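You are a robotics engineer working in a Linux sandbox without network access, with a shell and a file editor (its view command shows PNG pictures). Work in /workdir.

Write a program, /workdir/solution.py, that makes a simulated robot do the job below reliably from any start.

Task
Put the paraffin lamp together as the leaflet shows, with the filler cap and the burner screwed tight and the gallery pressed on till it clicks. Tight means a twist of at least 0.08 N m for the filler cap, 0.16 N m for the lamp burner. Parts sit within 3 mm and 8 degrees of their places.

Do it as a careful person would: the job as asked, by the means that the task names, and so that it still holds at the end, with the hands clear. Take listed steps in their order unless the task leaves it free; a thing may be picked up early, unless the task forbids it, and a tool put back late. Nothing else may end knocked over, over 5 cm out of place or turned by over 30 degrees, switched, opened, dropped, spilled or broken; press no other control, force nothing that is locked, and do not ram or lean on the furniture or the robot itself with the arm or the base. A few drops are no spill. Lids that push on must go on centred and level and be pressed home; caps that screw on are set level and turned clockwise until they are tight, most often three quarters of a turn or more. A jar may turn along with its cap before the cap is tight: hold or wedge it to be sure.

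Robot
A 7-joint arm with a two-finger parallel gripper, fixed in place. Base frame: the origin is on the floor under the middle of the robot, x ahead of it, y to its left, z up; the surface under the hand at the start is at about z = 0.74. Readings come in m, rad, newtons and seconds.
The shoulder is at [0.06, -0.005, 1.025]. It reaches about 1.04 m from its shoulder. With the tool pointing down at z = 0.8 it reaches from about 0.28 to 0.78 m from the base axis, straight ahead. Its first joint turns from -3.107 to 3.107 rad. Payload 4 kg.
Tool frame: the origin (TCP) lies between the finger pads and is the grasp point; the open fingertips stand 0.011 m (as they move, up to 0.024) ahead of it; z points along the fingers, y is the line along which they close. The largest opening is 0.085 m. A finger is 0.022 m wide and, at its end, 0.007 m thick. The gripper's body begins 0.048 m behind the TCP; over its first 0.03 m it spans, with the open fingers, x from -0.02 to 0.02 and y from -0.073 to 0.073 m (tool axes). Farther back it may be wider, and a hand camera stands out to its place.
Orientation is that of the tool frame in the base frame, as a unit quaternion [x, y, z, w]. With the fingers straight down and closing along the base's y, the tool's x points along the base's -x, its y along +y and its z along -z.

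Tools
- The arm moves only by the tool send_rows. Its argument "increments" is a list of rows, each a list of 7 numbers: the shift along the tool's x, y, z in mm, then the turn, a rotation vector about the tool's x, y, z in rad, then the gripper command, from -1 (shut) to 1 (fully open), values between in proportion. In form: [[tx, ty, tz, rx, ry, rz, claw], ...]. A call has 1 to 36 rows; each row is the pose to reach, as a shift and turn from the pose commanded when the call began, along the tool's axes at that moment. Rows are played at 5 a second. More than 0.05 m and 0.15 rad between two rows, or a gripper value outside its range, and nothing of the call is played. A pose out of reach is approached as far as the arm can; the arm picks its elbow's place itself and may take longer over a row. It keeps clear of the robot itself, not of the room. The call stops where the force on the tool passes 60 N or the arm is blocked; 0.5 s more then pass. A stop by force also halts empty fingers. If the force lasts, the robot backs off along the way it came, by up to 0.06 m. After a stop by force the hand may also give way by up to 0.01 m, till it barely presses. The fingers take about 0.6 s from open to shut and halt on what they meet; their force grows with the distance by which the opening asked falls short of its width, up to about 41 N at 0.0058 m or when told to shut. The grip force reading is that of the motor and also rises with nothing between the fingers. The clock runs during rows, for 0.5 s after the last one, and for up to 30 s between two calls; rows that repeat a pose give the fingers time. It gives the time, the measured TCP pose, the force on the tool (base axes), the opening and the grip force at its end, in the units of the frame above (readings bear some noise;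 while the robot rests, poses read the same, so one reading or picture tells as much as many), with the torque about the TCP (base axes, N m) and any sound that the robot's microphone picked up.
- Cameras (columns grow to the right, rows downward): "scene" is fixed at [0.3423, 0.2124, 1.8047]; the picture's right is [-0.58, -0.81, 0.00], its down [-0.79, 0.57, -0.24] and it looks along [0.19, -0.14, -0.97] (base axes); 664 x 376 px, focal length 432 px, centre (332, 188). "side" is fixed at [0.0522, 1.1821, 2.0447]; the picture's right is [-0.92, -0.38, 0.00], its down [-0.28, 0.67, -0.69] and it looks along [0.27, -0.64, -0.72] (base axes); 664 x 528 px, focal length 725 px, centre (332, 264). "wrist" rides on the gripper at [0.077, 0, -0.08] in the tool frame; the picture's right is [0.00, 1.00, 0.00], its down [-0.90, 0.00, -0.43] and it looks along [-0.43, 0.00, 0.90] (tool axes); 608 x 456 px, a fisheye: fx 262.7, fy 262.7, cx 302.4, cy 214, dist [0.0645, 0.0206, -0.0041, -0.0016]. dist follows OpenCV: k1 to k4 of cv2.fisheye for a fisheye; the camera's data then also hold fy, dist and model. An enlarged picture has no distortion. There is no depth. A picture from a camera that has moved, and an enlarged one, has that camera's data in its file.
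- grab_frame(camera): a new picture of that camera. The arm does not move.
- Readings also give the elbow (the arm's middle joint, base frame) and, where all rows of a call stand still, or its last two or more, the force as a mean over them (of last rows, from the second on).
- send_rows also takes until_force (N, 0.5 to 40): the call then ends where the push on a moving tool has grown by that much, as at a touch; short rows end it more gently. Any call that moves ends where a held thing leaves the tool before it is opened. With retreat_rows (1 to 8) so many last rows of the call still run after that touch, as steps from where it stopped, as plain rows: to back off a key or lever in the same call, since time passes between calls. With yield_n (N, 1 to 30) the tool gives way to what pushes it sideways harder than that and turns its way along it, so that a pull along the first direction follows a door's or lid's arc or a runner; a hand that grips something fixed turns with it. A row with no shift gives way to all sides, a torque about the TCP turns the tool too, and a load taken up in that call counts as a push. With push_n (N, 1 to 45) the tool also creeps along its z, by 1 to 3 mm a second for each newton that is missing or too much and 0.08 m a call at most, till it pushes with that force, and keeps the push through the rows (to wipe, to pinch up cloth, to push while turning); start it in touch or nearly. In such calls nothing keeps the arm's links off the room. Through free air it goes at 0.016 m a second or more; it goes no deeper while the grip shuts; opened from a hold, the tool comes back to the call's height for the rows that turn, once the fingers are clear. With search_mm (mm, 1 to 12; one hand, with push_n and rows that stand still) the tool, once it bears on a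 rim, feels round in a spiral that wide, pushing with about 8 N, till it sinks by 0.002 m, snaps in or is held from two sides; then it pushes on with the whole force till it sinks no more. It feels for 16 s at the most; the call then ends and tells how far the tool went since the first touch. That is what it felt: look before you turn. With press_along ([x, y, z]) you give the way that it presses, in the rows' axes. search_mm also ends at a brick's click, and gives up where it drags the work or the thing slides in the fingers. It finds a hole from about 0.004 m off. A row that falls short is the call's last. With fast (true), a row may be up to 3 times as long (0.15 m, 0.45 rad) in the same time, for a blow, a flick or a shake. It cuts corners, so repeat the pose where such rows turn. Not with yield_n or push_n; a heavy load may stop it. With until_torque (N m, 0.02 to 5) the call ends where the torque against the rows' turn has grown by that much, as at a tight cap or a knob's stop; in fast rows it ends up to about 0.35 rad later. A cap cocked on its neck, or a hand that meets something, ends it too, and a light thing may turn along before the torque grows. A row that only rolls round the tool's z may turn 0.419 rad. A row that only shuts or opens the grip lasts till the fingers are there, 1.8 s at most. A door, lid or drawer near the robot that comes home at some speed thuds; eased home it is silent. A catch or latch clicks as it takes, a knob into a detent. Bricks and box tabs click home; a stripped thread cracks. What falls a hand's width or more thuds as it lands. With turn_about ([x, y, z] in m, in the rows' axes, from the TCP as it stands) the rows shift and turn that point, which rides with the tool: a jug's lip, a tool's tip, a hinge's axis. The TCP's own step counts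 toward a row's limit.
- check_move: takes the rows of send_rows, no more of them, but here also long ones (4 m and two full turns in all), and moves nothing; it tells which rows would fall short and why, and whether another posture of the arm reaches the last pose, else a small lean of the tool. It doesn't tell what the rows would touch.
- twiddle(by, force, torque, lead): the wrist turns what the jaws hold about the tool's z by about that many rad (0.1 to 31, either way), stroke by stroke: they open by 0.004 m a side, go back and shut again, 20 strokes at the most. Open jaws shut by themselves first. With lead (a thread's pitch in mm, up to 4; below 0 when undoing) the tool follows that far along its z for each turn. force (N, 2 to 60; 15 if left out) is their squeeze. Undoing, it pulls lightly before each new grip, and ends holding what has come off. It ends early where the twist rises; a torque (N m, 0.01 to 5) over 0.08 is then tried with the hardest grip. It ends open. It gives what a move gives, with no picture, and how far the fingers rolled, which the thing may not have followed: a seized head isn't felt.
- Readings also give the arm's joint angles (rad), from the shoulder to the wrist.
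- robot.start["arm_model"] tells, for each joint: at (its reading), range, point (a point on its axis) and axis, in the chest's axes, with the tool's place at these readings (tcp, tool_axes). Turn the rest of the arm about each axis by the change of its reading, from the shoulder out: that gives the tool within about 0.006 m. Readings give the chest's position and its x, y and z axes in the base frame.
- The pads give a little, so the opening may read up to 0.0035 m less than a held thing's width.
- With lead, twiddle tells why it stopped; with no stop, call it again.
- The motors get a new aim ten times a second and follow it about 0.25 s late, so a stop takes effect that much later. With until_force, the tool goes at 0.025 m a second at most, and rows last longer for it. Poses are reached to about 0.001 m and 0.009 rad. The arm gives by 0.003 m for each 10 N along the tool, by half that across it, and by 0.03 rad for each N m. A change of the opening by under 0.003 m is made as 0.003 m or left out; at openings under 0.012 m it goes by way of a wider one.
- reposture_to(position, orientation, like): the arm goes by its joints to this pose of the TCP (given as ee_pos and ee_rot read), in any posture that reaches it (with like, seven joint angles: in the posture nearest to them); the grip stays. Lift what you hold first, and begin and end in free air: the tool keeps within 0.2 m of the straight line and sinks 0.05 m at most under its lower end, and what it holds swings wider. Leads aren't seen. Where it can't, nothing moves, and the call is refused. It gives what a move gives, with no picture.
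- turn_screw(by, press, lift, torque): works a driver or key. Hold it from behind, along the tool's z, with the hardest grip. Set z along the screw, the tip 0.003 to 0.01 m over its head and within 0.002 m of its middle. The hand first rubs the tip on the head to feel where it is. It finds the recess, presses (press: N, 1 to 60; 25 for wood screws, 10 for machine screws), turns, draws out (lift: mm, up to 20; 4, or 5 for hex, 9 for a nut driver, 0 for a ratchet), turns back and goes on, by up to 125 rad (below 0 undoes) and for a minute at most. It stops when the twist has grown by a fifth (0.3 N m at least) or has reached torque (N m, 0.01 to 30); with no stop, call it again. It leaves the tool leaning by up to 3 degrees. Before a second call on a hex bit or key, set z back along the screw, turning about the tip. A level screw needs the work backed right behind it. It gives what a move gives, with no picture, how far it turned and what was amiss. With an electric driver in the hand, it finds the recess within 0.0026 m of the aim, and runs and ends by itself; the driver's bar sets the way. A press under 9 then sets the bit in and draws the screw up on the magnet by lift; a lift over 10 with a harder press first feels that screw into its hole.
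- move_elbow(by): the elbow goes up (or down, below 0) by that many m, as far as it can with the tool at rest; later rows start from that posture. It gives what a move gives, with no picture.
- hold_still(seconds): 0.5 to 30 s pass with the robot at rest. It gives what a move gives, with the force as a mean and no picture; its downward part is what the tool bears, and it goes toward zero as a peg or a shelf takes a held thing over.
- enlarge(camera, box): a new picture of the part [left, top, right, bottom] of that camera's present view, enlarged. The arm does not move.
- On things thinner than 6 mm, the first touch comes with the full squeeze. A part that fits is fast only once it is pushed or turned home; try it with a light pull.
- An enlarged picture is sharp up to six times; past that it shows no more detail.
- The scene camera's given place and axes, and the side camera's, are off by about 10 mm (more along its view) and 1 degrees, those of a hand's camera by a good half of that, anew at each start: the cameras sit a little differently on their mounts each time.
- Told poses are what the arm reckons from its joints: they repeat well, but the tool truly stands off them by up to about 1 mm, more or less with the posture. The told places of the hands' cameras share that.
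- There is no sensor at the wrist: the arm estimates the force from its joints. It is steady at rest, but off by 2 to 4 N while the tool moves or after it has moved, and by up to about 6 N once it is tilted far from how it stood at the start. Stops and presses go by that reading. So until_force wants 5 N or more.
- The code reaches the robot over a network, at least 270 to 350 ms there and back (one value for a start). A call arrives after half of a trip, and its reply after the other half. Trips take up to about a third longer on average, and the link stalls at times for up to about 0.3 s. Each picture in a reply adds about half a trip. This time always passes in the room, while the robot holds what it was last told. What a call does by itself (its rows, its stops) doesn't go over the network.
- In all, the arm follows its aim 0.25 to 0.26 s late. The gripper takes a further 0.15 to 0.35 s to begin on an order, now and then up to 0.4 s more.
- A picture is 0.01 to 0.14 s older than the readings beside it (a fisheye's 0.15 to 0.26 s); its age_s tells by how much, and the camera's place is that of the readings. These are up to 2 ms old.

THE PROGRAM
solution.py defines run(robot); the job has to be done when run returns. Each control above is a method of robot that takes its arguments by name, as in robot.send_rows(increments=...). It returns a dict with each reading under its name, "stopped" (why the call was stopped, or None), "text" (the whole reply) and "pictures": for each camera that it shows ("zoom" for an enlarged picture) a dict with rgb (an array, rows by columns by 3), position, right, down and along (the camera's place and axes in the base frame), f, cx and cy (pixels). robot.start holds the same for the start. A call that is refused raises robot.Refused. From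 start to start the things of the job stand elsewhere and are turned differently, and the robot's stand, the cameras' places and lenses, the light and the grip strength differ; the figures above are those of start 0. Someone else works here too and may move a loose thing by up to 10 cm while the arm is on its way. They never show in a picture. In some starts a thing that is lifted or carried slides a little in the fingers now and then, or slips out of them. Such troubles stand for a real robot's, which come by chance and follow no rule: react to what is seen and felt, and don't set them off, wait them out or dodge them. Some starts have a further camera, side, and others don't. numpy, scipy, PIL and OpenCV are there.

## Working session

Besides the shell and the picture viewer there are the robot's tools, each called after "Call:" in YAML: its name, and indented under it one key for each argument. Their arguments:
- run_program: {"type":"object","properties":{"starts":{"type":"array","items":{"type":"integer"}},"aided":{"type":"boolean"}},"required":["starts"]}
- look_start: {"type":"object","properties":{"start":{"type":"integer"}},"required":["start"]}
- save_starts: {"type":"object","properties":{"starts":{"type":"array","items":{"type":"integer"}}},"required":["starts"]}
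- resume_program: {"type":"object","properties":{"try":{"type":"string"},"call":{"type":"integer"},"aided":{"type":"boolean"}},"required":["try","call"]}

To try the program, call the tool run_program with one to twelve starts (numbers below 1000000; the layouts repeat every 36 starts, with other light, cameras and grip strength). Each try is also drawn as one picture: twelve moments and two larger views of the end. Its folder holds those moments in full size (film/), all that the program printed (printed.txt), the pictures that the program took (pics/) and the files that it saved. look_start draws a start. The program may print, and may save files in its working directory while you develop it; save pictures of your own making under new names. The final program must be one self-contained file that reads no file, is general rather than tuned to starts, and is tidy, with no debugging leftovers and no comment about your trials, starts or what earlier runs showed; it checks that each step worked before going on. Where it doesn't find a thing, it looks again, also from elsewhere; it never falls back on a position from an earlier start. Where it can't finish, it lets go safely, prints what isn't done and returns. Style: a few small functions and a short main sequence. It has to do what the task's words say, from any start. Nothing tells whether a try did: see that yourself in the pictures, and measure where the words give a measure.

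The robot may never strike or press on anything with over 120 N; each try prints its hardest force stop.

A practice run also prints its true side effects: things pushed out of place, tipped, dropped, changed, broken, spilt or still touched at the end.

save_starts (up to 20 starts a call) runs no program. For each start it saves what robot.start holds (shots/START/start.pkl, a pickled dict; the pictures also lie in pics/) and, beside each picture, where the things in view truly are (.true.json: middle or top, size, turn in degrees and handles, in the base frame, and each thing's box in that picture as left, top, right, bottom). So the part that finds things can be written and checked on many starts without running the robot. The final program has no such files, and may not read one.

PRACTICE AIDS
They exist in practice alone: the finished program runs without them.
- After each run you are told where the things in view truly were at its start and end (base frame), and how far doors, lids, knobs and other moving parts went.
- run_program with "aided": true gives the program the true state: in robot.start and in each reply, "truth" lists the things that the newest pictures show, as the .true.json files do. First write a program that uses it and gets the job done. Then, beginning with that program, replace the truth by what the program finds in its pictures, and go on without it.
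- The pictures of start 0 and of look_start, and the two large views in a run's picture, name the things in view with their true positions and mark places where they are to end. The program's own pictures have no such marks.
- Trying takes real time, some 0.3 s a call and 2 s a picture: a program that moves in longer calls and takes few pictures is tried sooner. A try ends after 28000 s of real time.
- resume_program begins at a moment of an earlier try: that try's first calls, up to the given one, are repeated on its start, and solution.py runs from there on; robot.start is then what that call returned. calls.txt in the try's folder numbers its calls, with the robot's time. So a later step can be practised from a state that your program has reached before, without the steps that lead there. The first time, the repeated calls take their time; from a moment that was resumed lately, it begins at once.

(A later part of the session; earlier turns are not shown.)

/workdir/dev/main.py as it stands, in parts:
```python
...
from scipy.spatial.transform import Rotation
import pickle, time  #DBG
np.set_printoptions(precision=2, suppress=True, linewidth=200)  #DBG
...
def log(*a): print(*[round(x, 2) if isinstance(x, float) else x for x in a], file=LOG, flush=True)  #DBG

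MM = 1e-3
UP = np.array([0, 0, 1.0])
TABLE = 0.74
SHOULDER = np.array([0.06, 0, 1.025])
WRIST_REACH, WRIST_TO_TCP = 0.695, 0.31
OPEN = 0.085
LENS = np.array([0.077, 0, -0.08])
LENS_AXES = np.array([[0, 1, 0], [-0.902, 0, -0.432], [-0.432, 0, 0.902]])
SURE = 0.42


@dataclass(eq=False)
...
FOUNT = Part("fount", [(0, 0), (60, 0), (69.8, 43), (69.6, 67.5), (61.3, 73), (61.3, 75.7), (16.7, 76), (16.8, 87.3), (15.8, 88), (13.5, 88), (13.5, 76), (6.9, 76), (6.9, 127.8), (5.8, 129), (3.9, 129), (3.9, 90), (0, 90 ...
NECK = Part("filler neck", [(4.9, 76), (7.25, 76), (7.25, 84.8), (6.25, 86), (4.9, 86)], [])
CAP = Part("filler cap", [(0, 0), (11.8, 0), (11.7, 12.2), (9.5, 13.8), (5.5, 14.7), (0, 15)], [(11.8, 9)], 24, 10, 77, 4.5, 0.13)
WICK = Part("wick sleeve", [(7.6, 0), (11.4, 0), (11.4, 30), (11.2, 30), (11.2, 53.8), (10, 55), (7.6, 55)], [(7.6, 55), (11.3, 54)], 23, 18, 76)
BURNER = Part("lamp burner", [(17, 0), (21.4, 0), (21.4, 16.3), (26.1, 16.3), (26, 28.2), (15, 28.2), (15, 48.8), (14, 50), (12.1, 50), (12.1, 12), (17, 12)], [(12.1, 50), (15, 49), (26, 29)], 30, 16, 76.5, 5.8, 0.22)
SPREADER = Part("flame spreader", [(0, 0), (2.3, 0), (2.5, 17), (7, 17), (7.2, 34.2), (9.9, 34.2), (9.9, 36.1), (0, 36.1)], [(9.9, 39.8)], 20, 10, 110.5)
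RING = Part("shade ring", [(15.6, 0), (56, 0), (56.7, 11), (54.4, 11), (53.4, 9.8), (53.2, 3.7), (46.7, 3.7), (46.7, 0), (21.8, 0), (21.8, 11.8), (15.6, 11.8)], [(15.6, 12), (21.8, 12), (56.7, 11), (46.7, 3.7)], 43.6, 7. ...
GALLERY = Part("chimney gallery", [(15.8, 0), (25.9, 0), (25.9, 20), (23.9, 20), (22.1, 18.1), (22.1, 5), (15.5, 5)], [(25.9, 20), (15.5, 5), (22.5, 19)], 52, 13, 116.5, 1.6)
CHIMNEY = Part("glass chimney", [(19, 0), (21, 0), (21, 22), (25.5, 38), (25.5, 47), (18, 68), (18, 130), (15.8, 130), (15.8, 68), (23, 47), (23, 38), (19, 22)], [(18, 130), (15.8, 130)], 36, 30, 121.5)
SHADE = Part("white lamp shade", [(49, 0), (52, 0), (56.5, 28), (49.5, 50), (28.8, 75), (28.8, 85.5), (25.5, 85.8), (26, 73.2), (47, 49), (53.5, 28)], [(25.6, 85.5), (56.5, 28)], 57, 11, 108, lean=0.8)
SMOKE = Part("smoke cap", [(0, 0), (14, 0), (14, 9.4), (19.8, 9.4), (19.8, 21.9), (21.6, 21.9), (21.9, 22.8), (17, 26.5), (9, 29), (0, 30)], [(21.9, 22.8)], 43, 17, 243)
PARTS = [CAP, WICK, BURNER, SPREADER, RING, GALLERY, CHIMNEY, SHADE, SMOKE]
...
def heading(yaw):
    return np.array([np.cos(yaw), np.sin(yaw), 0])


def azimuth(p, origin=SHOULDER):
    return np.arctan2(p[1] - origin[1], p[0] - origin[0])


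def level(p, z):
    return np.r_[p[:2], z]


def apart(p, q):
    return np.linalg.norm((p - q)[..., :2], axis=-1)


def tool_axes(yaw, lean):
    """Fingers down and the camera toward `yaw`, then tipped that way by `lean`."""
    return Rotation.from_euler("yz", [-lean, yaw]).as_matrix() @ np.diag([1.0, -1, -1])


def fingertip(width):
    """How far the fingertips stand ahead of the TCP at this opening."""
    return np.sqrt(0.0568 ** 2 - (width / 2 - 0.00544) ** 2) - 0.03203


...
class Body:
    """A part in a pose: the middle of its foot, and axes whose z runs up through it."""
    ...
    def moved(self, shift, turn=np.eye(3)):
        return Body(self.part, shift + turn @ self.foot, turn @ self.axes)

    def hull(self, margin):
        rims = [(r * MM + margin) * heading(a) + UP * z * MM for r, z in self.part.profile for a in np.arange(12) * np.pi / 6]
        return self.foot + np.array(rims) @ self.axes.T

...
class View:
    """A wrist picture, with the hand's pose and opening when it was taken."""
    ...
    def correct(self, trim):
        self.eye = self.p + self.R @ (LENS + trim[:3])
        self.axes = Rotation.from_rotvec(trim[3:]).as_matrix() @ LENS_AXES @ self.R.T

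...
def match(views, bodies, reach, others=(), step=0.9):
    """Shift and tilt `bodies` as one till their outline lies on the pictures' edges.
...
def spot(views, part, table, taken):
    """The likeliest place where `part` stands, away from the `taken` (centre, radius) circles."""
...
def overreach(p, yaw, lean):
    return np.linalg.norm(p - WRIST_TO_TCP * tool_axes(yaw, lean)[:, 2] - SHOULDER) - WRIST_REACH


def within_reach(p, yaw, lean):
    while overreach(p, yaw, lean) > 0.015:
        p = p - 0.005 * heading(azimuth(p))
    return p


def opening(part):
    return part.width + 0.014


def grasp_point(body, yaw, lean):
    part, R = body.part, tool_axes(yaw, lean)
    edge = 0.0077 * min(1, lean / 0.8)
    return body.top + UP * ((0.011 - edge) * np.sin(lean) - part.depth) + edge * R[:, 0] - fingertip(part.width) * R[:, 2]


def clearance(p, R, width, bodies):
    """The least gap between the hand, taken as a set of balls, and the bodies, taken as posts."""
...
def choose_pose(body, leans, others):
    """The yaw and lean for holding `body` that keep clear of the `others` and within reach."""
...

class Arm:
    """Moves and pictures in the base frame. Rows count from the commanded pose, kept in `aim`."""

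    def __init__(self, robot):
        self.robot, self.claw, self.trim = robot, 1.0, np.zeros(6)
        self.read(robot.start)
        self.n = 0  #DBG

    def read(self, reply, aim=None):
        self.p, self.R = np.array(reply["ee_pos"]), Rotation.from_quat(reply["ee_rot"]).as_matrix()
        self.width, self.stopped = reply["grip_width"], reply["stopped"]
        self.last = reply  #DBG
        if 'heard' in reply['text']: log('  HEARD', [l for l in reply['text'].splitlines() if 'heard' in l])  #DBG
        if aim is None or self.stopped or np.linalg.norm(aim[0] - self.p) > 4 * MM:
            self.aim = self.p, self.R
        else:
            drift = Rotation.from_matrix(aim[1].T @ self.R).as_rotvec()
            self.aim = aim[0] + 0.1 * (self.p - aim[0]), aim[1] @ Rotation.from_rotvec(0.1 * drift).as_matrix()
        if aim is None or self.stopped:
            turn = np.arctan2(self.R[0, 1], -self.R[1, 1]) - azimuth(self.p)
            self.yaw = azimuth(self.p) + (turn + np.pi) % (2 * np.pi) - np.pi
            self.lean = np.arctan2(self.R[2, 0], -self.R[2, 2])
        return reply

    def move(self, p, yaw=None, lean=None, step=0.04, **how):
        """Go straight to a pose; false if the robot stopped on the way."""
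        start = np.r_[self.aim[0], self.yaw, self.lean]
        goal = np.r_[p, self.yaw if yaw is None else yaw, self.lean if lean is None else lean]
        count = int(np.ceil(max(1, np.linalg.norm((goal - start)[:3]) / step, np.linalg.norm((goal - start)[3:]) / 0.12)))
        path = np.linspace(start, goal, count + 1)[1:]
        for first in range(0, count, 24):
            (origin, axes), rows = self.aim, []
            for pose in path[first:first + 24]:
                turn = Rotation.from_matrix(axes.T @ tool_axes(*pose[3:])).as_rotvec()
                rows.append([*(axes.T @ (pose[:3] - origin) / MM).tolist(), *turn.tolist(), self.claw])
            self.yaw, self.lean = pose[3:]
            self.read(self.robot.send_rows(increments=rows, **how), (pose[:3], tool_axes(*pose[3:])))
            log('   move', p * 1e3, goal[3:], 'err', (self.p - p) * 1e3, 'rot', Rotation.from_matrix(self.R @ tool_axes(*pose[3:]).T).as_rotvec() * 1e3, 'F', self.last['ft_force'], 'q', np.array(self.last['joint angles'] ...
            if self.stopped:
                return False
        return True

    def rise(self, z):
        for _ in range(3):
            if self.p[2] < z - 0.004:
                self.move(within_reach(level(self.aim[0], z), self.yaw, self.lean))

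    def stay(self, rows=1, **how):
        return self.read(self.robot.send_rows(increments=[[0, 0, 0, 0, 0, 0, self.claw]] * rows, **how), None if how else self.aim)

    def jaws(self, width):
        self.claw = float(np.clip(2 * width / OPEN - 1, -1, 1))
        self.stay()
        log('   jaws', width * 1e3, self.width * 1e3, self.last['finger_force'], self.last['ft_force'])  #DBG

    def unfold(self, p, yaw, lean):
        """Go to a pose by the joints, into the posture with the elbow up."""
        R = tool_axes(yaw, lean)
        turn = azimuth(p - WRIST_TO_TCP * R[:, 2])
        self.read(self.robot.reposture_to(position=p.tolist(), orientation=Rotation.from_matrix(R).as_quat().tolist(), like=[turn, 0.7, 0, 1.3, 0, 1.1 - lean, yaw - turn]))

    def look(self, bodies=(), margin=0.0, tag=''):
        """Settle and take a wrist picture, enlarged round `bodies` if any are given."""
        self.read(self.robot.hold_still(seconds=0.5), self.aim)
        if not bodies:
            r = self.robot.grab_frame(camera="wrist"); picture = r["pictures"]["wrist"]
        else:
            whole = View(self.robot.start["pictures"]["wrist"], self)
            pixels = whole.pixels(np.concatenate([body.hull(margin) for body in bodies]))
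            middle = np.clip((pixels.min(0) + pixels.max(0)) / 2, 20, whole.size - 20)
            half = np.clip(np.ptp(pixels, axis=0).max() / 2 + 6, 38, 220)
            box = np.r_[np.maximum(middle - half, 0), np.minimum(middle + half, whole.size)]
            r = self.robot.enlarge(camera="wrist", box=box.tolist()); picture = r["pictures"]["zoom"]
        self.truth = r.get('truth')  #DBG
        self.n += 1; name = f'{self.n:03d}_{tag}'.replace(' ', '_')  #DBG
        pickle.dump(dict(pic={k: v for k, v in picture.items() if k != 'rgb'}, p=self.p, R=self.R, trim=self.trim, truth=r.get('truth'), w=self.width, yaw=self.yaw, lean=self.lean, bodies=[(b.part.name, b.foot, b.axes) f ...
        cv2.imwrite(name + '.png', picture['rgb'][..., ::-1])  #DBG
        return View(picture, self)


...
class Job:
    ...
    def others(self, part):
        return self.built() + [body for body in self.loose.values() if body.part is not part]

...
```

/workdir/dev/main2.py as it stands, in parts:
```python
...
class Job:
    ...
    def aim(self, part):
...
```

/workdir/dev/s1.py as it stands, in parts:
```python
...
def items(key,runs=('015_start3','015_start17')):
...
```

```bash
cd /workdir && cp dev/main.py dev/main3.py && python3 - <<'EOF'
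s=open('dev/main.py').read()
head=s[:s.index('class Arm:')]
head=head.replace('''SURE = 0.42
''','''SURE = 0.42
PITCH = 2.5
''').replace("24, 10, 77, 4.5, 0.13)","24, 10, 77, 4.5, 0.08)").replace("30, 16, 76.5, 5.8, 0.22)","30, 16, 76.5, 5.8, 0.16)")
head=head.replace("import pickle, time  #DBG","import pickle, time, sys  #DBG")
tail='''class Arm:
    """Moves and pictures in the base frame. Rows count from the commanded pose, kept in `aim`."""

    def __init__(self, robot):
        self.robot, self.claw, self.trim = robot, 1.0, np.zeros(6)
        self.read(robot.start)
        self.n = 0  #DBG

    def read(self, reply, aim=None):
        self.p, self.R = np.array(reply["ee_pos"]), Rotation.from_quat(reply["ee_rot"]).as_matrix()
        self.width, self.stopped = reply["grip_width"], reply["stopped"]
        self.last = reply  #DBG
        if 'heard' in reply['text']: log('  HEARD', [l for l in reply['text'].splitlines() if 'heard' in l])  #DBG
        if aim is None or self.stopped or np.linalg.norm(aim[0] - self.p) > 4 * MM:
            self.aim = self.p, self.R
        else:
            drift = Rotation.from_matrix(aim[1].T @ self.R).as_rotvec()
            self.aim = aim[0] + 0.1 * (self.p - aim[0]), aim[1] @ Rotation.from_rotvec(0.1 * drift).as_matrix()
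        if aim is None or self.stopped:
            turn = np.arctan2(self.R[0, 1], -self.R[1, 1]) - azimuth(self.p)
            self.yaw = azimuth(self.p) + (turn + np.pi) % (2 * np.pi) - np.pi
            self.lean = np.arctan2(self.R[2, 0], -self.R[2, 2])
        return reply

    def move(self, p, yaw=None, lean=None, step=0.04, **how):
        """Go straight to a pose; false if the robot stopped on the way."""
        start = np.r_[self.aim[0], self.yaw, self.lean]
        goal = np.r_[p, self.yaw if yaw is None else yaw, self.lean if lean is None else lean]
        count = int(np.ceil(max(1, np.linalg.norm((goal - start)[:3]) / step, np.linalg.norm((goal - start)[3:]) / 0.12)))
        path = np.linspace(start, goal, count + 1)[1:]
        for first in range(0, count, 24):
            (origin, axes), rows = self.aim, []
            for pose in path[first:first + 24]:
                turn = Rotation.from_matrix(axes.T @ tool_axes(*pose[3:])).as_rotvec()
                rows.append([*(axes.T @ (pose[:3] - origin) / MM).tolist(), *turn.tolist(), self.claw])
            self.yaw, self.lean = pose[3:]
            self.read(self.robot.send_rows(increments=rows, **how), (pose[:3], tool_axes(*pose[3:])))
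            log('   move', p * 1e3, goal[3:], 'err', (self.p - p) * 1e3, 'rot', Rotation.from_matrix(self.R @ tool_axes(*pose[3:]).T).as_rotvec() * 1e3, 'F', self.last['ft_force'], 'q', np.array(self.last['joint angles']), 'w', self.width * 1e3, (self.stopped or '')[:150], how or '')  #DBG
            if self.stopped:
                return False
        return True

    def rise(self, z):
        for _ in range(3):
            if self.p[2] < z - 0.004:
                self.move(within_reach(level(self.aim[0], z), self.yaw, self.lean))

    def stroke(self, steps, **how):
        """Play rows that only advance (mm) and roll along the fingers."""
        rows = [[0, 0, advance, 0, 0, roll, self.claw] for advance, roll in steps]
        return self.read(self.robot.send_rows(increments=rows, **how), None if how else self.aim)

    def jaws(self, width):
        self.claw = float(np.clip(2 * width / OPEN - 1, -1, 1))
        self.stroke([(0, 0)])
        log('   jaws', width * 1e3, self.width * 1e3, self.last['finger_force'], self.last['ft_force'])  #DBG

    def twiddle(self, angle):
        """One clockwise stroke on a thread; gives the angle that the fingers rolled."""
        reply = self.read(self.robot.twiddle(by=angle, force=20, torque=0.16, lead=PITCH))
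        self.claw = min(1, 2 * self.width / OPEN - 1)
        return reply["fingers rolled"]

    def unfold(self, p, yaw, lean):
        """Go to a pose by the joints, into the posture with the elbow up."""
        R = tool_axes(yaw, lean)
        turn = azimuth(p - WRIST_TO_TCP * R[:, 2])
        self.read(self.robot.reposture_to(position=p.tolist(), orientation=Rotation.from_matrix(R).as_quat().tolist(), like=[turn, 0.7, 0, 1.3, 0, 1.1 - lean, yaw - turn]))

    def look(self, bodies=(), margin=0.0):
        """Settle and take a wrist picture, enlarged round `bodies` if any are given."""
        self.read(self.robot.hold_still(seconds=0.5), self.aim)
        if bodies:
            whole = View(self.robot.start["pictures"]["wrist"], self)
            pixels = whole.pixels(np.concatenate([body.hull(margin) for body in bodies]))
            middle = np.clip((pixels.min(0) + pixels.max(0)) / 2, 20, whole.size - 20)
            half = np.clip(np.ptp(pixels, axis=0).max() / 2 + 6, 38, 220)
            box = np.r_[np.maximum(middle - half, 0), np.minimum(middle + half, whole.size)]
            reply = self.robot.enlarge(camera="wrist", box=box.tolist())
        else:
            reply = self.robot.grab_frame(camera="wrist")
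        picture = reply["pictures"]["zoom" if bodies else "wrist"]
        self.truth = reply.get('truth')  #DBG
        self.n += 1; name = f'{self.n:03d}_{sys._getframe(1).f_code.co_name}_{bodies[0].part.name if bodies else ""}'.replace(' ', '_')  #DBG
        pickle.dump(dict(pic={k: v for k, v in picture.items() if k != 'rgb'}, p=self.p, R=self.R, trim=self.trim, truth=self.truth, w=self.width, yaw=self.yaw, lean=self.lean, bodies=[(b.part.name, b.foot, b.axes) for b in bodies]), open(name + '.pkl', 'wb'))  #DBG
        cv2.imwrite(name + '.png', picture['rgb'][..., ::-1])  #DBG
        return View(picture, self)


def things(tr):  #DBG
    return {t['name'].replace('green lamp ', ''): t for t in (tr['things'] if isinstance(tr, dict) else tr or [])}  #DBG
def tr(arm, part):  #DBG
    t = things(arm.truth).get(part.name)  #DBG
    return f"| true {t['centre']} foot {t['foot_top_z'][0]} yaw {t['yaw']} tilt {t['tilt']}" if t else ''  #DBG
# ---------------------------------------------------------------- the job

class Job:
    """What is known of the table: the lamp, the parts fitted, those still loose and the one held."""

    def __init__(self, robot):
        self.arm = Arm(robot)
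        self.lamp, self.filler = UP * TABLE, np.zeros(3)
        self.fitted, self.loose, self.held = [], {}, None
        self.misses = {part: [] for part in PARTS}

    def home(self, part, rise=0.0):
        return Body(part, self.lamp + (self.filler if part is CAP else 0) + UP * (part.seat + rise))

    def built(self):
        return [self.home(part) for part in [FOUNT, *self.fitted]]

    def top(self):
        return max(body.top[2] for body in self.built())

    def others(self, part):
        return self.built() + [body for body in self.loose.values() if body.part is not part]

    def carried(self):
        return [self.held.moved(self.arm.p, self.arm.R)] if self.held else []

    def headroom(self, lean):
        """The height at which the hand, with what it holds, passes over everything."""
        hang = max([0.03] + [-(tool_axes(0, l) @ self.held.foot)[2] for l in (lean, self.arm.lean) if self.held])
        return max(self.top(), self.lamp[2] + 0.135) + hang + 0.012

    def travel(self, p, yaw, lean):
        """Go up, across above everything, and down."""
        arm, z = self.arm, self.headroom(lean)
        arm.rise(z)
        arm.move(within_reach(level(p, max(z, p[2])), yaw, lean), yaw, lean)
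        if p[2] < z - 0.002 and not arm.stopped:
            arm.move(p, until_force=10)

    # ------------------------------------------------------------ finding things

    def survey(self):
        views = []
        for radius, lean, turns in ((0.50, 0.25, (-0.8, -0.4, 0, 0.4, 0.8)), (0.68, 0.55, (0.68, 0.34, 0, -0.34, -0.68))):
            for yaw in turns:
                self.travel(level(SHOULDER, max(1.08, self.headroom(lean))) + radius * heading(yaw), yaw, lean)
                views.append(self.arm.look())
        return views

    def spot_parts(self, views):
        for view in views:
            view.correct(self.arm.trim)
        taken = [(self.lamp, FOUNT.radius + 0.011)]
        for part in (SHADE, RING, BURNER, GALLERY, SMOKE, WICK, SPREADER, CAP, CHIMNEY):
            if part not in self.fitted:
                self.loose[part] = spot(views, part, self.lamp[2], taken + self.misses[part])
                taken.append((self.loose[part].foot, part.radius + 0.011))

    def calibrate(self, fount):
        """Look at the fount from all round to learn its place and how the camera sits on the hand."""
        arm, yaw, top = self.arm, azimuth(fount.foot), fount.foot + UP * 0.19
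        out, side = heading(yaw), heading(yaw + np.pi / 2)
        poses = [(top + UP * 0.06 - 0.04 * out, 0, 0), (top, 1.9, 0), (top, 0, 0), (top, -1.9, 0), (top - 0.077 * out + 0.05 * side, 0, 0), (top - 0.077 * out - 0.05 * side, 0, 0), (top - 0.05 * out, 0, 0.7)]
        views, seen = [], []
        for p, turn, lean in poses:
            self.travel(p, yaw + turn, lean)
            view = arm.look([fount], 0.02)
            fount, score = match([view], [fount], (16, 16, 12, 0, 0), step=1.5)
            log('cal', fount.foot * 1e3, score)  #DBG
            if score < SURE:
                return False
            views.append(view)
            seen.append(view.axes @ (fount.foot + UP * 0.085 - view.eye))

        def misfit(x):
            for view in views:
                view.correct(x[:6])
            gaps = [view.eye + ray @ view.axes - UP * 0.085 - x[6:] for view, ray in zip(views, seen)]
            return np.r_[np.ravel(gaps) / (0.3 * MM), x[:3] / 0.006, x[3:6] / 0.012]

        x = least_squares(misfit, np.r_[arm.trim, fount.foot], x_scale=0.01, loss="soft_l1").x
        log('trim', x * 1e3, 'res', abs(misfit(x)[:-6].reshape(-1, 3).T * .3).max(1), tr(arm, FOUNT))  #DBG
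        if abs(misfit(x)).max() > 6:
            return False
        arm.trim, self.lamp = x[:6], x[6:]
        return self.find_filler(views[0])

    def find_filler(self, view):
        spots = self.lamp + 0.048 * np.array([heading(a) for a in np.arange(0, 2 * np.pi, 0.12)])
        neck, score = max((match([view], [Body(NECK, p)], (3, 3, 0, 0, 0), self.carried()) for p in spots), key=lambda f: f[1])
        self.filler = neck.foot - self.lamp
        log('  neck', self.filler * 1e3, score)  #DBG
        return score > SURE

    def find_all(self):
        for _ in range(3):
            views = self.survey()
            if self.calibrate(spot(views, FOUNT, TABLE, [])):
                self.spot_parts(views)
                return True
        return False

    def find_lamp(self):
        """Measure the lamp's place anew; if it isn't there, search the table for it."""
        view = self.arm.look(self.built(), 0.01)
        fount, score = match([view], self.built(), (10, 10, 0, 0, 0), self.carried())
        log('  lamp', (fount.foot - self.lamp) * 1e3, score, tr(self.arm, FOUNT))  #DBG
        if score < SURE:
            widest = self.home(SHADE if SHADE in self.fitted else FOUNT)
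            self.lamp = level(spot(self.survey(), widest.part, widest.foot[2], []).foot, self.lamp[2])
            log('  RELOCATED', self.lamp * 1e3)  #DBG
            return False
        self.lamp = fount.foot
        return bool(self.fitted) or self.find_filler(view)

    def sits(self, part, rise=0.0):
        """Look, from up to three sides, whether the part stands `rise` above its seat."""
        arm, want, views = self.arm, self.home(part, rise), []
        for side in (0, 0.035, -0.07):
            if side:
                self.travel(arm.aim[0] + side * heading(arm.yaw + np.pi / 2) + UP * 0.02, arm.yaw, arm.lean)
            views.append(arm.look([want], 0.012))
            body, score = match(views, [want], (5, 5, 7, 0.1, 0.1), self.built())
            log('  sits', (body.foot - want.foot) * 1e3, 'top', (body.top - want.top) * 1e3, 'tilt', np.degrees(np.arccos(min(1, body.axes[2, 2]))), score, tr(arm, part), tr(arm, FOUNT))  #DBG
            self.loose[part] = Body(part, body.top - UP * part.height) if score > SURE else None
            if score > SURE and apart(body.foot, want.foot) < 2.8 * MM and abs(body.foot - want.foot)[2] < 2 * MM and body.axes[2, 2] > np.cos(0.1):
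                return True
        log('  UNSEATED')  #DBG
        return False

    # ------------------------------------------------------------ handling parts

    def pick(self, part):
        """Close in on a loose part by three looks, grip it and lift it."""
        arm, body = self.arm, self.loose.pop(part)
        above = Body(part, level(self.home(part).foot, self.top() + 0.015))
        leans = [l for l in np.arange(part.lean, 1.15, 0.1) if overreach(grasp_point(above, azimuth(above.foot), l), azimuth(above.foot), l) < 0.01]
        yaw, lean = choose_pose(body, leans or [1.1], self.others(part))
        log('  pose', yaw - azimuth(body.foot), lean, 'gap', clearance(grasp_point(body, yaw, lean), tool_axes(yaw, lean), opening(part), self.others(part)) * 1e3)  #DBG
        over = body.top + UP * 0.16 - tool_axes(yaw, lean) @ LENS
        self.travel(within_reach(level(over, max(over[2], self.lamp[2] + 0.18)), yaw, lean), yaw, lean)
        views, expected = [arm.look([body], 0.015)], body.foot
        body, score = match(views, [body], (14, 14, 3, 0, 0), self.built())
        log('  over', body.foot * 1e3, score, tr(arm, part))  #DBG
        if score < SURE:
            self.misses[part].append((expected, 0.01))
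            return False
        arm.jaws(opening(part))
        hover = grasp_point(body, yaw, lean) + UP * (part.depth + 0.015)
        arm.move(within_reach(level(hover, arm.aim[0][2]), yaw, lean))
        arm.move(hover, until_force=10)
        views.append(arm.look([body], 0.008))
        body, score = match(views, [body], (4, 4, 6, 0, 0), self.built())
        body, score = match(views[1:], [body], (2, 2, 0, 0, 0), self.built())
        log('  hover', body.foot * 1e3, score)  #DBG
        if score < SURE:
            return False
        arm.move(grasp_point(body, yaw, lean), until_force=10)
        body, score = match([arm.look([body], 0.005)], [body], (3, 3, 0, 0, 0), self.built())
        log('  last', body.foot * 1e3, score, 'y', ((body.top - arm.p) @ arm.R)[1] * 1e3, tr(arm, part))  #DBG
        if score < SURE or arm.p[2] > grasp_point(body, yaw, lean)[2] + 0.003:
            log('  NOGRASP', (arm.p - grasp_point(body, yaw, lean)) * 1e3)  #DBG
            return False
        arm.jaws(0)
        if abs(arm.width + MM - part.width) > 3 * MM:
            log('  BADWIDTH', arm.width * 1e3)  #DBG
            return False
        self.loose[part] = body
        self.held = Body(part, body.foot - arm.p, tool_axes(yaw, 0) * [1, -1, -1]).moved(np.zeros(3), arm.R.T)
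        arm.move(arm.aim[0] + UP * 0.035)
        return True

    def check_hold(self):
        """Measure how the part sits in the fingers now; false if it has slipped out."""
        arm, part = self.arm, self.held.part
        view = arm.look(self.carried(), 0.011)
        if arm.width < part.width - 5 * MM:
            log('  LOST', arm.width * 1e3, tr(arm, part))  #DBG
            self.held = None
            del self.loose[part]
            return False
        body, score = match([view], self.carried(), (7, 0.1, 10, 0.1, 12), self.built(), step=1.1)
        was = self.held  #DBG
        if score > SURE:
            self.held = body.moved(-arm.p).moved(np.zeros(3), arm.R.T)
        log('  hold', 'top', self.held.top * 1e3, 'd', (self.held.top - was.top) * 1e3, 'tilt', np.degrees(self.held.axes[:, 2] - was.axes[:, 2]), score, 'w', arm.width * 1e3, tr(arm, part))  #DBG
        return True

    def holding_pose(self, foot, yaw):
        """The hand's pose that stands the held part upright on `foot`."""
        lean = np.arctan2(self.held.axes[0, 2], -self.held.axes[2, 2])
        return foot - tool_axes(yaw, lean) @ self.held.foot, yaw, lean

    def lower(self, foot):
        """Feel the held part down onto `foot`; false if it came to rest higher up, or is gone."""
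        arm, yaw = self.arm, self.arm.yaw
        if arm.move(*self.holding_pose(foot + UP * 0.003, yaw), step=0.0025, until_force=7):
            arm.move(*self.holding_pose(foot - UP * 0.003, yaw), step=0.0006, until_force=6)
        log('  LOWER', (self.carried()[0].foot - foot) * 1e3, bool(arm.stopped))  #DBG
        return self.check_hold() and self.carried()[0].foot[2] < foot[2] + 3 * MM

    def let_go(self):
        arm, part = self.arm, self.held.part
        self.loose[part], self.held = self.carried()[0], None
        arm.jaws(opening(part))
        arm.rise(arm.p[2] + (0.08 if part is SHADE else part.depth + 0.02))

    def put_back(self):
        """Set what is held down where it was taken from."""
        if self.held:
            place = self.loose[self.held.part]
            yaw = choose_pose(place, [max(0, self.arm.lean)], self.others(place.part))[0]
            self.travel(*self.holding_pose(place.foot + UP * 0.04, yaw))
            self.lower(place.foot)
            log('  PUTBACK')  #DBG
        if self.held:
            self.let_go()

    def seat_for(self, part):
        """Where the part's foot has to go; the smoke cap follows the chimney's own top."""
        foot = self.home(part, part.loose).foot
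        if part is SMOKE:
            glass = self.home(CHIMNEY)
            glass, score = match([self.arm.look([glass], 0.005)], [glass], (4, 4, 0, 0.1, 0.1), [self.home(SHADE), *self.carried()])
            log('  chimney top', (glass.top - self.home(CHIMNEY).top) * 1e3, score, tr(self.arm, CHIMNEY))  #DBG
            if score > SURE:
                return level(glass.top, foot[2])
        return foot

    def insert(self, part):
        """Carry the held part to the lamp and set it in its place, a little aside if it catches."""
        for nudge in ((0, 0), (0, 0), (1.2, 0), (-1.2, 0), (0, 1.2), (0, -1.2)):
            goal = self.home(part, part.loose)
            yaw = choose_pose(goal, [max(0, self.arm.lean)], self.others(part))[0] if part is CAP else azimuth(goal.foot)
            back = 0 if part is SHADE else part.radius + 0.04
            self.travel(*self.holding_pose(level(goal.foot, self.top() + 0.012) - back * heading(yaw), yaw))
            if self.check_hold() and self.find_lamp():
                foot = self.seat_for(part) + np.r_[nudge, 0] * MM
                self.arm.move(*self.holding_pose(level(foot, self.top() + 0.012), yaw))
                if self.lower(foot):
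                    self.let_go()
                    return True
                log('  BLOCKED')  #DBG
            if not self.held:
                break
        return False

    def screw(self, part):
        """Turn the part down its thread, then tighten it while pressing the fount to the table."""
        arm, body = self.arm, self.loose[part]
        yaw, swing = azimuth(body.foot), 1.0
        if part is CAP:
            yaw, swing = yaw + (azimuth(body.foot, self.lamp) - yaw + np.pi / 2) % np.pi - np.pi / 2, 0.7
        p, travel = grasp_point(body, yaw, 0), body.foot[2] - self.home(part).foot[2]
        self.travel(p + UP * 0.02, yaw + swing, 0)
        sunk, stopped = 0, False
        while not stopped and sunk < travel + PITCH * MM:
            arm.move(p - UP * min(sunk, travel), yaw + swing, 0)
            sunk += max(0.1, arm.twiddle(2 * swing)) / (2 * np.pi) * PITCH * MM
            stopped = bool(arm.stopped)
            log('  TWIDDLE', sunk / PITCH / MM * 2 * np.pi, 'yaw', arm.yaw - yaw, 'err', (arm.p - p) * 1e3, arm.stopped)  #DBG
        if stopped:
            arm.move(p - UP * min(sunk, travel), yaw + swing / 2, 0)
            arm.jaws(0)
            arm.stroke([(0, 0.03 * max(0, row - 4)) for row in range(22)], push_n=8, until_torque=2 * part.torque)
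            log('  tighten', yaw + swing / 2 - arm.yaw, 'err', (arm.p - p) * 1e3, arm.last['moment'], arm.last['ft_force'], (arm.stopped or '')[:60])  #DBG
        arm.jaws(opening(part))
        arm.rise(arm.p[2] + part.depth + 0.02)
        return stopped

    def press(self, part, depth):
        """Push the part's rim with both fingertips; the arm's give turns `depth` (mm) into force."""
        arm, touch = self.arm, self.loose[part].top + UP * fingertip(0.04)
        self.travel(touch + UP * 0.02, azimuth(touch), 0)
        arm.jaws(0.04)
        arm.move(touch + UP * 0.002, until_force=10)
        reply = arm.stroke([(depth * share, 0) for share in (0.25, 0.5, 0.75, 1, 1, 1, 0.5, 0)])
        log('  PRESS', depth, (arm.p - touch) * 1e3, arm.width * 1e3, (arm.stopped or '')[:60])  #DBG
        arm.rise(touch[2] + 0.02)
        arm.jaws(opening(part))
        return "snap" in reply["text"]

    def fasten(self, part):
        """Screw or press the part home, trying again as long as it is seen to be on its seat."""
        done = False
        for depth in (18, 22, 26):
            done = self.screw(part) if part.torque else done or self.press(part, depth)
            if self.sits(part) and done:
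                return True
            if not self.loose[part] or apart(self.loose[part].foot, self.home(part).foot) > 3 * MM:
                break
        return False

    def fit(self, part):
        """Put one part in its place, finding and picking it anew if it was lost on the way."""
        for _ in range(6):
            if not self.loose.get(part):
                self.arm.jaws(opening(part))
                self.spot_parts(self.survey())
            if self.pick(part) and self.insert(part) and self.sits(part, part.loose):
                if part.loose and not self.fasten(part):
                    return False
                self.fitted.append(part)
                del self.loose[part]
                return True
            self.put_back()
        return False

    def withdraw(self):
        self.put_back()
        self.arm.jaws(OPEN)
        self.arm.rise(self.headroom(0) + 0.02)
        self.arm.move(self.arm.p - 0.08 * heading(azimuth(self.arm.p)) + UP * 0.03)


def run(robot):
    job = Job(robot)
    try:
        job.arm.rise(1.14)
        job.arm.unfold(level(SHOULDER, 1.14) + 0.45 * heading(-0.6), -0.6, 0.2)
        if job.find_all():
            for part in PARTS:
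                log('==', part.name, job.arm.last['clock'], time.process_time())  #DBG
                if not job.fit(part):
                    break
    except robot.Refused as refusal:
        print("The robot refused a move:", refusal)
    job.withdraw()
    log('END', job.arm.last['clock'], time.process_time())  #DBG
    missing = [part.name for part in PARTS if part not in job.fitted]
    print("Not done: " + ", ".join(missing) if missing else "The lamp is assembled.")
'''
open('dev/main.py','w').write(head+tail)
EOF
sed -i 's/return self.built() + \[body for body in self.loose.values() if body.part is not part\]/return self.built() + [body for body in self.loose.values() if body and body.part is not part]/' dev/main.py
cp dev/main.py solution.py && cd /tmp && python3 -c "import sys; sys.path.insert(0,'/workdir'); import solution" && cat > /workdir/dev/sumlog.py <<'EOF'
import sys,re,glob,numpy as np
def nums(s): return [float(x) for x in re.findall(r'-?\d+\.?\d*(?:e-?\d+)?',s)]
for run in sorted(sum([glob.glob('/workdir/runs/'+a) for a in sys.argv[1:]],[])):
    L=open(run+'/log.txt').read().splitlines(); part=''; out=[]; mins={}; slides=[]; prev=''
    for l in L:
        l=re.sub(r' +',' ',l); h=l.split('|')[0]; k=l.strip().split(' ')[0]
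        if l.startswith('=='): part=' '.join(l.split()[1:-2]); continue
        if k in('over','hover','lamp','neck','sits','cal','chimney'): s=nums(h)[-1]
        elif k in('last','hold'): s=nums(h)[-2]
        else: s=None
        if s is not None and s<mins.get(k,(9,))[0]: mins[k]=(s,part.split()[-1][:5] if part else '')
        flag=s is not None and s<.5
        if k=='hold':
            n=nums(h)
            if np.linalg.norm(n[3:6])>1.5: slides.append(f'{part.split()[-1][:5]}:{np.linalg.norm(n[3:6]):.0f}')
            flag|= np.linalg.norm(n[3:6])>7 or np.linalg.norm(n[6:9])>5
        if k=='sits':
            n=nums(h); flag|= np.linalg.norm(n[0:2])>2.3 or abs(n[2])>1.6 or n[6]>4.5
        if k=='lamp': flag|= np.linalg.norm(nums(h)[:2])>2
        if k=='last': flag|= abs(nums(h)[-1])>1.6
        if k=='pose': flag|= nums(h)[-1]<6
        if k=='move' and 'stopped' in l and 'until_force' not in l: flag=prev!='PRESS'; l=re.sub(r' (q|rot|err|F) \[[^]]*\]','',l)[:110]
        elif k=='move' and 'stopped' not in l and np.linalg.norm(nums(l)[5:8])>5: flag=True; l=re.sub(r' (rot|F) \[[^]]*\]','',l)
        if k=='HEARD' and 'snap' not in l or flag or k.isupper() and k not in('LOWER','TWIDDLE','PRESS','HEARD','END') or k=='PRESS' and nums(l)[0]>18: out.append(f'  [{part[-7:]}]{l[:170]}')
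        if k=='TWIDDLE' and not l.endswith('None'): out.append(f'  [{part[-7:]}] roll {nums(l)[0]} {l[-50:]}') if abs(nums(l)[0]-(12.2 if 'cap' in part else 15.5))>.6 or 'asked' not in l else 0
        if k!='HEARD': prev=k
    lo=sorted(mins.items(),key=lambda x:x[1])[:2]
    print(run.split('/')[-1],L[-1][:16],open(run+'/printed.txt').read().strip()[-60:],' '.join(f'{k}={v[0]}({v[1]})' for k,v in lo),'slides',*slides); print(*out[:12],sep='\n') if out else 0
EOF
```

```text
(no output)
```

Call:
run_program:
  starts: [1,34,8]
  aided: true

```text
start 1: the program ran to its end; ended at 818 s after 390 calls; force stops 0; side effects: none; picture: runs/025_start1/film.png
truly, at the start (base frame, m): green lamp fount middle [0.619, -0.121, 0.804], turned -99.0 degrees; wick sleeve middle [0.52, 0.08, 0.771], turned -90.0 degrees; flame spreader middle [0.6, 0.075, 0.765], turned -90.0 degrees; shade ring middle [0.553, -0.305, 0.749], turned -93.0 degrees; glass chimney middle [0.526, -0.439, 0.809], turned -46.0 degrees; white lamp shade middle [0.664, -0.405, 0.787], turned -93.0 degrees; smoke cap middle [0.68, 0.08, 0.759], turned -90.0 degrees; filler cap middle [0.537, 0.23, 0.751], turned -122.0 degrees; lamp burner middle [0.6, 0.195, 0.769], turned -90.0 degrees; chimney gallery middle [0.68, 0.195, 0.754], turned 0.0 degrees; blue lamp tray middle [0.6, 0.135, 0.752], turned -90.0 degrees
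truly, at the end (base frame, m): green lamp fount middle [0.619, -0.122, 0.804], turned -101.0 degrees; wick sleeve middle [0.62, -0.122, 0.843], turned -127.0 degrees; flame spreader middle [0.62, -0.122, 0.869], turned -110.0 degrees; shade ring middle [0.619, -0.122, 0.85], turned -74.0 degrees; glass chimney middle [0.62, -0.122, 0.927], turned -18.0 degrees; white lamp shade middle [0.62, -0.121, 0.891], turned -72.0 degrees; smoke cap middle [0.619, -0.121, 0.998], turned -110.0 degrees; filler cap middle [0.579, -0.149, 0.824], turned -142.0 degrees; lamp burner middle [0.616, -0.126, 0.842], turned 57.0 degrees; chimney gallery middle [0.619, -0.122, 0.867], turned -30.0 degrees; lamp leaflet middle [0.864, -0.108, 0.873], turned -87.0 degrees; blue lamp tray middle [0.6, 0.135, 0.752], turned -90.0 degrees; red lamp tray middle [0.609, -0.356, 0.745], turned -93.0 degrees
The lamp is assembled.

start 34: the program ran to its end; ended at 801 s after 392 calls; force stops 0; side effects: none; picture: runs/025_start34/film.png
truly, at the start (base frame, m): green lamp fount middle [0.609, -0.027, 0.804], turned -1.0 degrees; wick sleeve middle [0.73, -0.18, 0.771], turned 90.0 degrees; flame spreader middle [0.65, -0.175, 0.765], turned 90.0 degrees; shade ring middle [0.708, 0.207, 0.749], turned 90.0 degrees; glass chimney middle [0.716, 0.415, 0.805], turned 121.0 degrees; white lamp shade middle [0.592, 0.301, 0.787], turned 90.0 degrees; smoke cap middle [0.57, -0.18, 0.759], turned 90.0 degrees; filler cap middle [0.812, -0.246, 0.747], turned 48.0 degrees; lamp burner middle [0.65, -0.296, 0.769], turned 90.0 degrees; chimney gallery middle [0.57, -0.295, 0.754], turned 180.0 degrees; lamp leaflet middle [0.405, -0.092, 0.873], turned 90.0 degrees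; blue lamp tray middle [0.65, -0.235, 0.752], turned 90.0 degrees
truly, at the end (base frame, m): green lamp fount middle [0.612, -0.026, 0.804], turned -5.0 degrees; wick sleeve middle [0.612, -0.025, 0.843], turned 110.0 degrees; flame spreader middle [0.612, -0.026, 0.869], turned 103.0 degrees; shade ring middle [0.612, -0.026, 0.851], turned 70.0 degrees; glass chimney middle [0.613, -0.026, 0.927], turned 86.0 degrees; white lamp shade middle [0.613, -0.026, 0.891], turned 57.0 degrees; smoke cap middle [0.613, -0.027, 0.998], turned 106.0 degrees; filler cap middle [0.643, -0.062, 0.825], turned 35.0 degrees; lamp burner middle [0.609, -0.021, 0.842], turned -59.0 degrees; chimney gallery middle [0.612, -0.026, 0.867], turned -153.0 degrees; lamp leaflet middle [0.405, -0.092, 0.873], turned 90.0 degrees; blue lamp tray middle [0.65, -0.235, 0.752], turned 90.0 degrees
truly, parts that move: barrel pump handle turns from 0 (shut) to 40 (open) degrees: -0 at the start, -0 to -0 on the way, -0 at the end
The lamp is assembled.

start 8: the program ran to its end; ended at 820 s after 392 calls; force stops 0; side effects: none; picture: runs/025_start8/film.png
truly, at the start (base frame, m): green lamp fount middle [0.608, 0.075, 0.804], turned -138.0 degrees; wick sleeve middle [0.725, -0.136, 0.771], turned 88.0 degrees; flame spreader middle [0.645, -0.129, 0.765], turned 88.0 degrees; shade ring middle [0.716, 0.291, 0.749], turned 77.0 degrees; glass chimney middle [0.756, 0.389, 0.809], turned 55.0 degrees; white lamp shade middle [0.624, 0.408, 0.787], turned 77.0 degrees; smoke cap middle [0.565, -0.131, 0.759], turned 88.0 degrees; filler cap middle [0.709, -0.273, 0.751], turned 87.0 degrees; lamp burner middle [0.642, -0.249, 0.769], turned 88.0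 degrees; chimney gallery middle [0.562, -0.246, 0.754], turned 178.0 degrees; lamp leaflet middle [0.393, 0.085, 0.873], turned 90.0 degrees; red lamp tray middle [0.67, 0.35, 0.745], turned 77.0 degrees
truly, at the end (base frame, m): green lamp fount middle [0.608, 0.074, 0.804], turned -140.0 degrees; wick sleeve middle [0.608, 0.074, 0.843], turned 118.0 degrees; flame spreader middle [0.608, 0.074, 0.869], turned 108.0 degrees; shade ring middle [0.608, 0.074, 0.85], turned 60.0 degrees; glass chimney middle [0.607, 0.074, 0.927], turned 33.0 degrees; white lamp shade middle [0.608, 0.074, 0.891], turned 49.0 degrees; smoke cap middle [0.607, 0.074, 0.998], turned 109.0 degrees; filler cap middle [0.56, 0.078, 0.824], turned 116.0 degrees; lamp burner middle [0.605, 0.079, 0.842], turned -66.0 degrees; chimney gallery middle [0.608, 0.074, 0.867], turned -156.0 degrees; lamp leaflet middle [0.393, 0.085, 0.873], turned 90.0 degrees
The lamp is assembled.
```

```bash
cd /workdir; python3 dev/sumlog.py '025*'; grep -h -E "tighten|PRESS" runs/025*/log.txt | cut -c1-170
```

```text
025_start1 END 817.8 43.13 The lamp is assembled. last=0.69(chimn) hold=0.69(chimn) slides chimn:3
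  [p shade] move [ 610.66 -118.67 947.27] [-0.21 0.8 ] err [ 0.14 0.37 91.33] q [-0.2 0.2 0.01 1.99 -0.01 0.14 0.01] w 56.8 {'until_force': 7}
  [p shade] move [ 610.66 -118.67 947.27] [-0.21 0.8 ] err [ 0.04 0.17 31.13] q [-0.21 0.31 0.01 2.09 -0.01 -0.07 0.01] w 56.8 {'until_force': 7}
025_start34 END 801.2 44.39 The lamp is assembled. last=0.6(sprea) hover=0.63(cap) slides cap:2 sprea:3
  [ sleeve] lamp [2.28 0.8 0. ] 0.87 | true [0.611, -0.026, 0.804] foot 0.74 yaw -4.0 tilt 0
  [p shade] move [605.07 -25.67 947.41] [-0.05 0.8 ] err [-0.37 -0.23 93.59] q [-0.02 0.16 0.03 2.03 -0.06 0.15 0.06] w 56.8 {'until_force': 7}
  [p shade] move [605.07 -25.67 947.41] [-0.05 0.8 ] err [-0.27 -0.03 34.69] q [-0.07 0.27 -0.02 2.13 -0.07 -0.07 0.07] w 56.8 {'until_force': 7}
025_start8 END 819.4 44.4 The lamp is assembled. hold=0.69(sprea) last=0.73(sprea) slides sprea:4 cap:4
  [p shade] move [599.49 72.88 946.88] [0.13 0.79] err [ 0.21 0.32 92.52] q [ 0.15 0.16 0.02 2.03 -0.03 0.16 0.03] w 56.8 {'until_force': 7}
  [p shade] move [599.49 72.88 946.88] [0.13 0.79] err [ 0.21 0.42 32.52] q [ 0.12 0.27 -0.01 2.13 -0.04 -0.06 0.04] w 56.8 {'until_force': 7}
  tighten 0.05 err [ 0.15  0.54 -4.68] [0.03, -0.07, -0.11] [0.0, -0.2, 0.7] stopped in row 8: the torque grew by the amount asked; the c
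  tighten 0.13 err [ 0.13 -0.07 -5.72] [0.13, -0.17, -0.05] [-0.1, -0.4, 1.7] stopped in row 11: the torque grew by the amount asked; the 
  PRESS 18 [0.57 0.17 2.32] 39.6 
  tighten 0.03 err [ 0.56 -0.84 -3.73] [-0.34, 0.08, -0.05] [-0.1, -0.7, 0.6] stopped in row 8: the torque grew by the amount asked; the c
  tighten 0.16 err [ 0.5   0.29 -6.06] [-0.01, -0.3, -0.05] [-0.8, 0.5, 0.8] stopped in row 12: the torque grew by the amount asked; the 
  PRESS 18 [ 0.14 -0.48  1.64] 39.6 
  tighten 0.22 err [ 0.51  0.35 -5.08] [0.19, -0.05, 0.13] [0.0, 0.2, -2.0] stopped in row 14: the torque grew by the amount asked; the 
  tighten 0.01 err [-0.16  0.05 -5.42] [0.06, 0.4, 0.03] [2.2, 0.3, -0.5] stopped in row 8: the torque grew by the amount asked; the c
  PRESS 18 [-0.19  0.06  1.47] 41.1 
```

View /workdir/runs/025_start34/film.png

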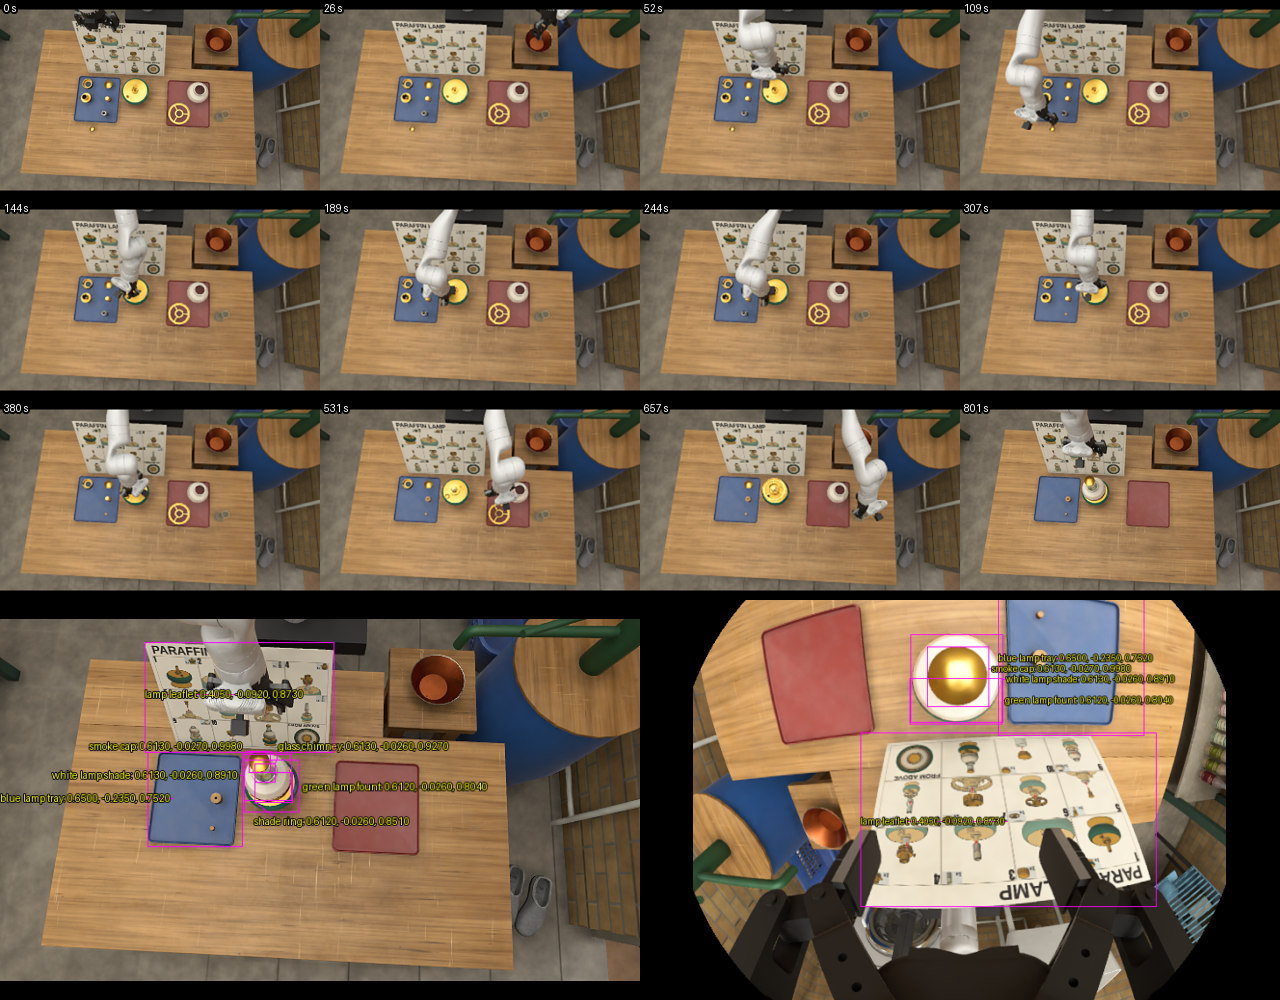

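```bash
cd /workdir && sed -i "s/elif k=='move' and 'stopped' not in l and np/elif k=='move' and 'stopped' not in l and 'until_force' not in l and np/" dev/sumlog.py
```

```text
(no output)
```

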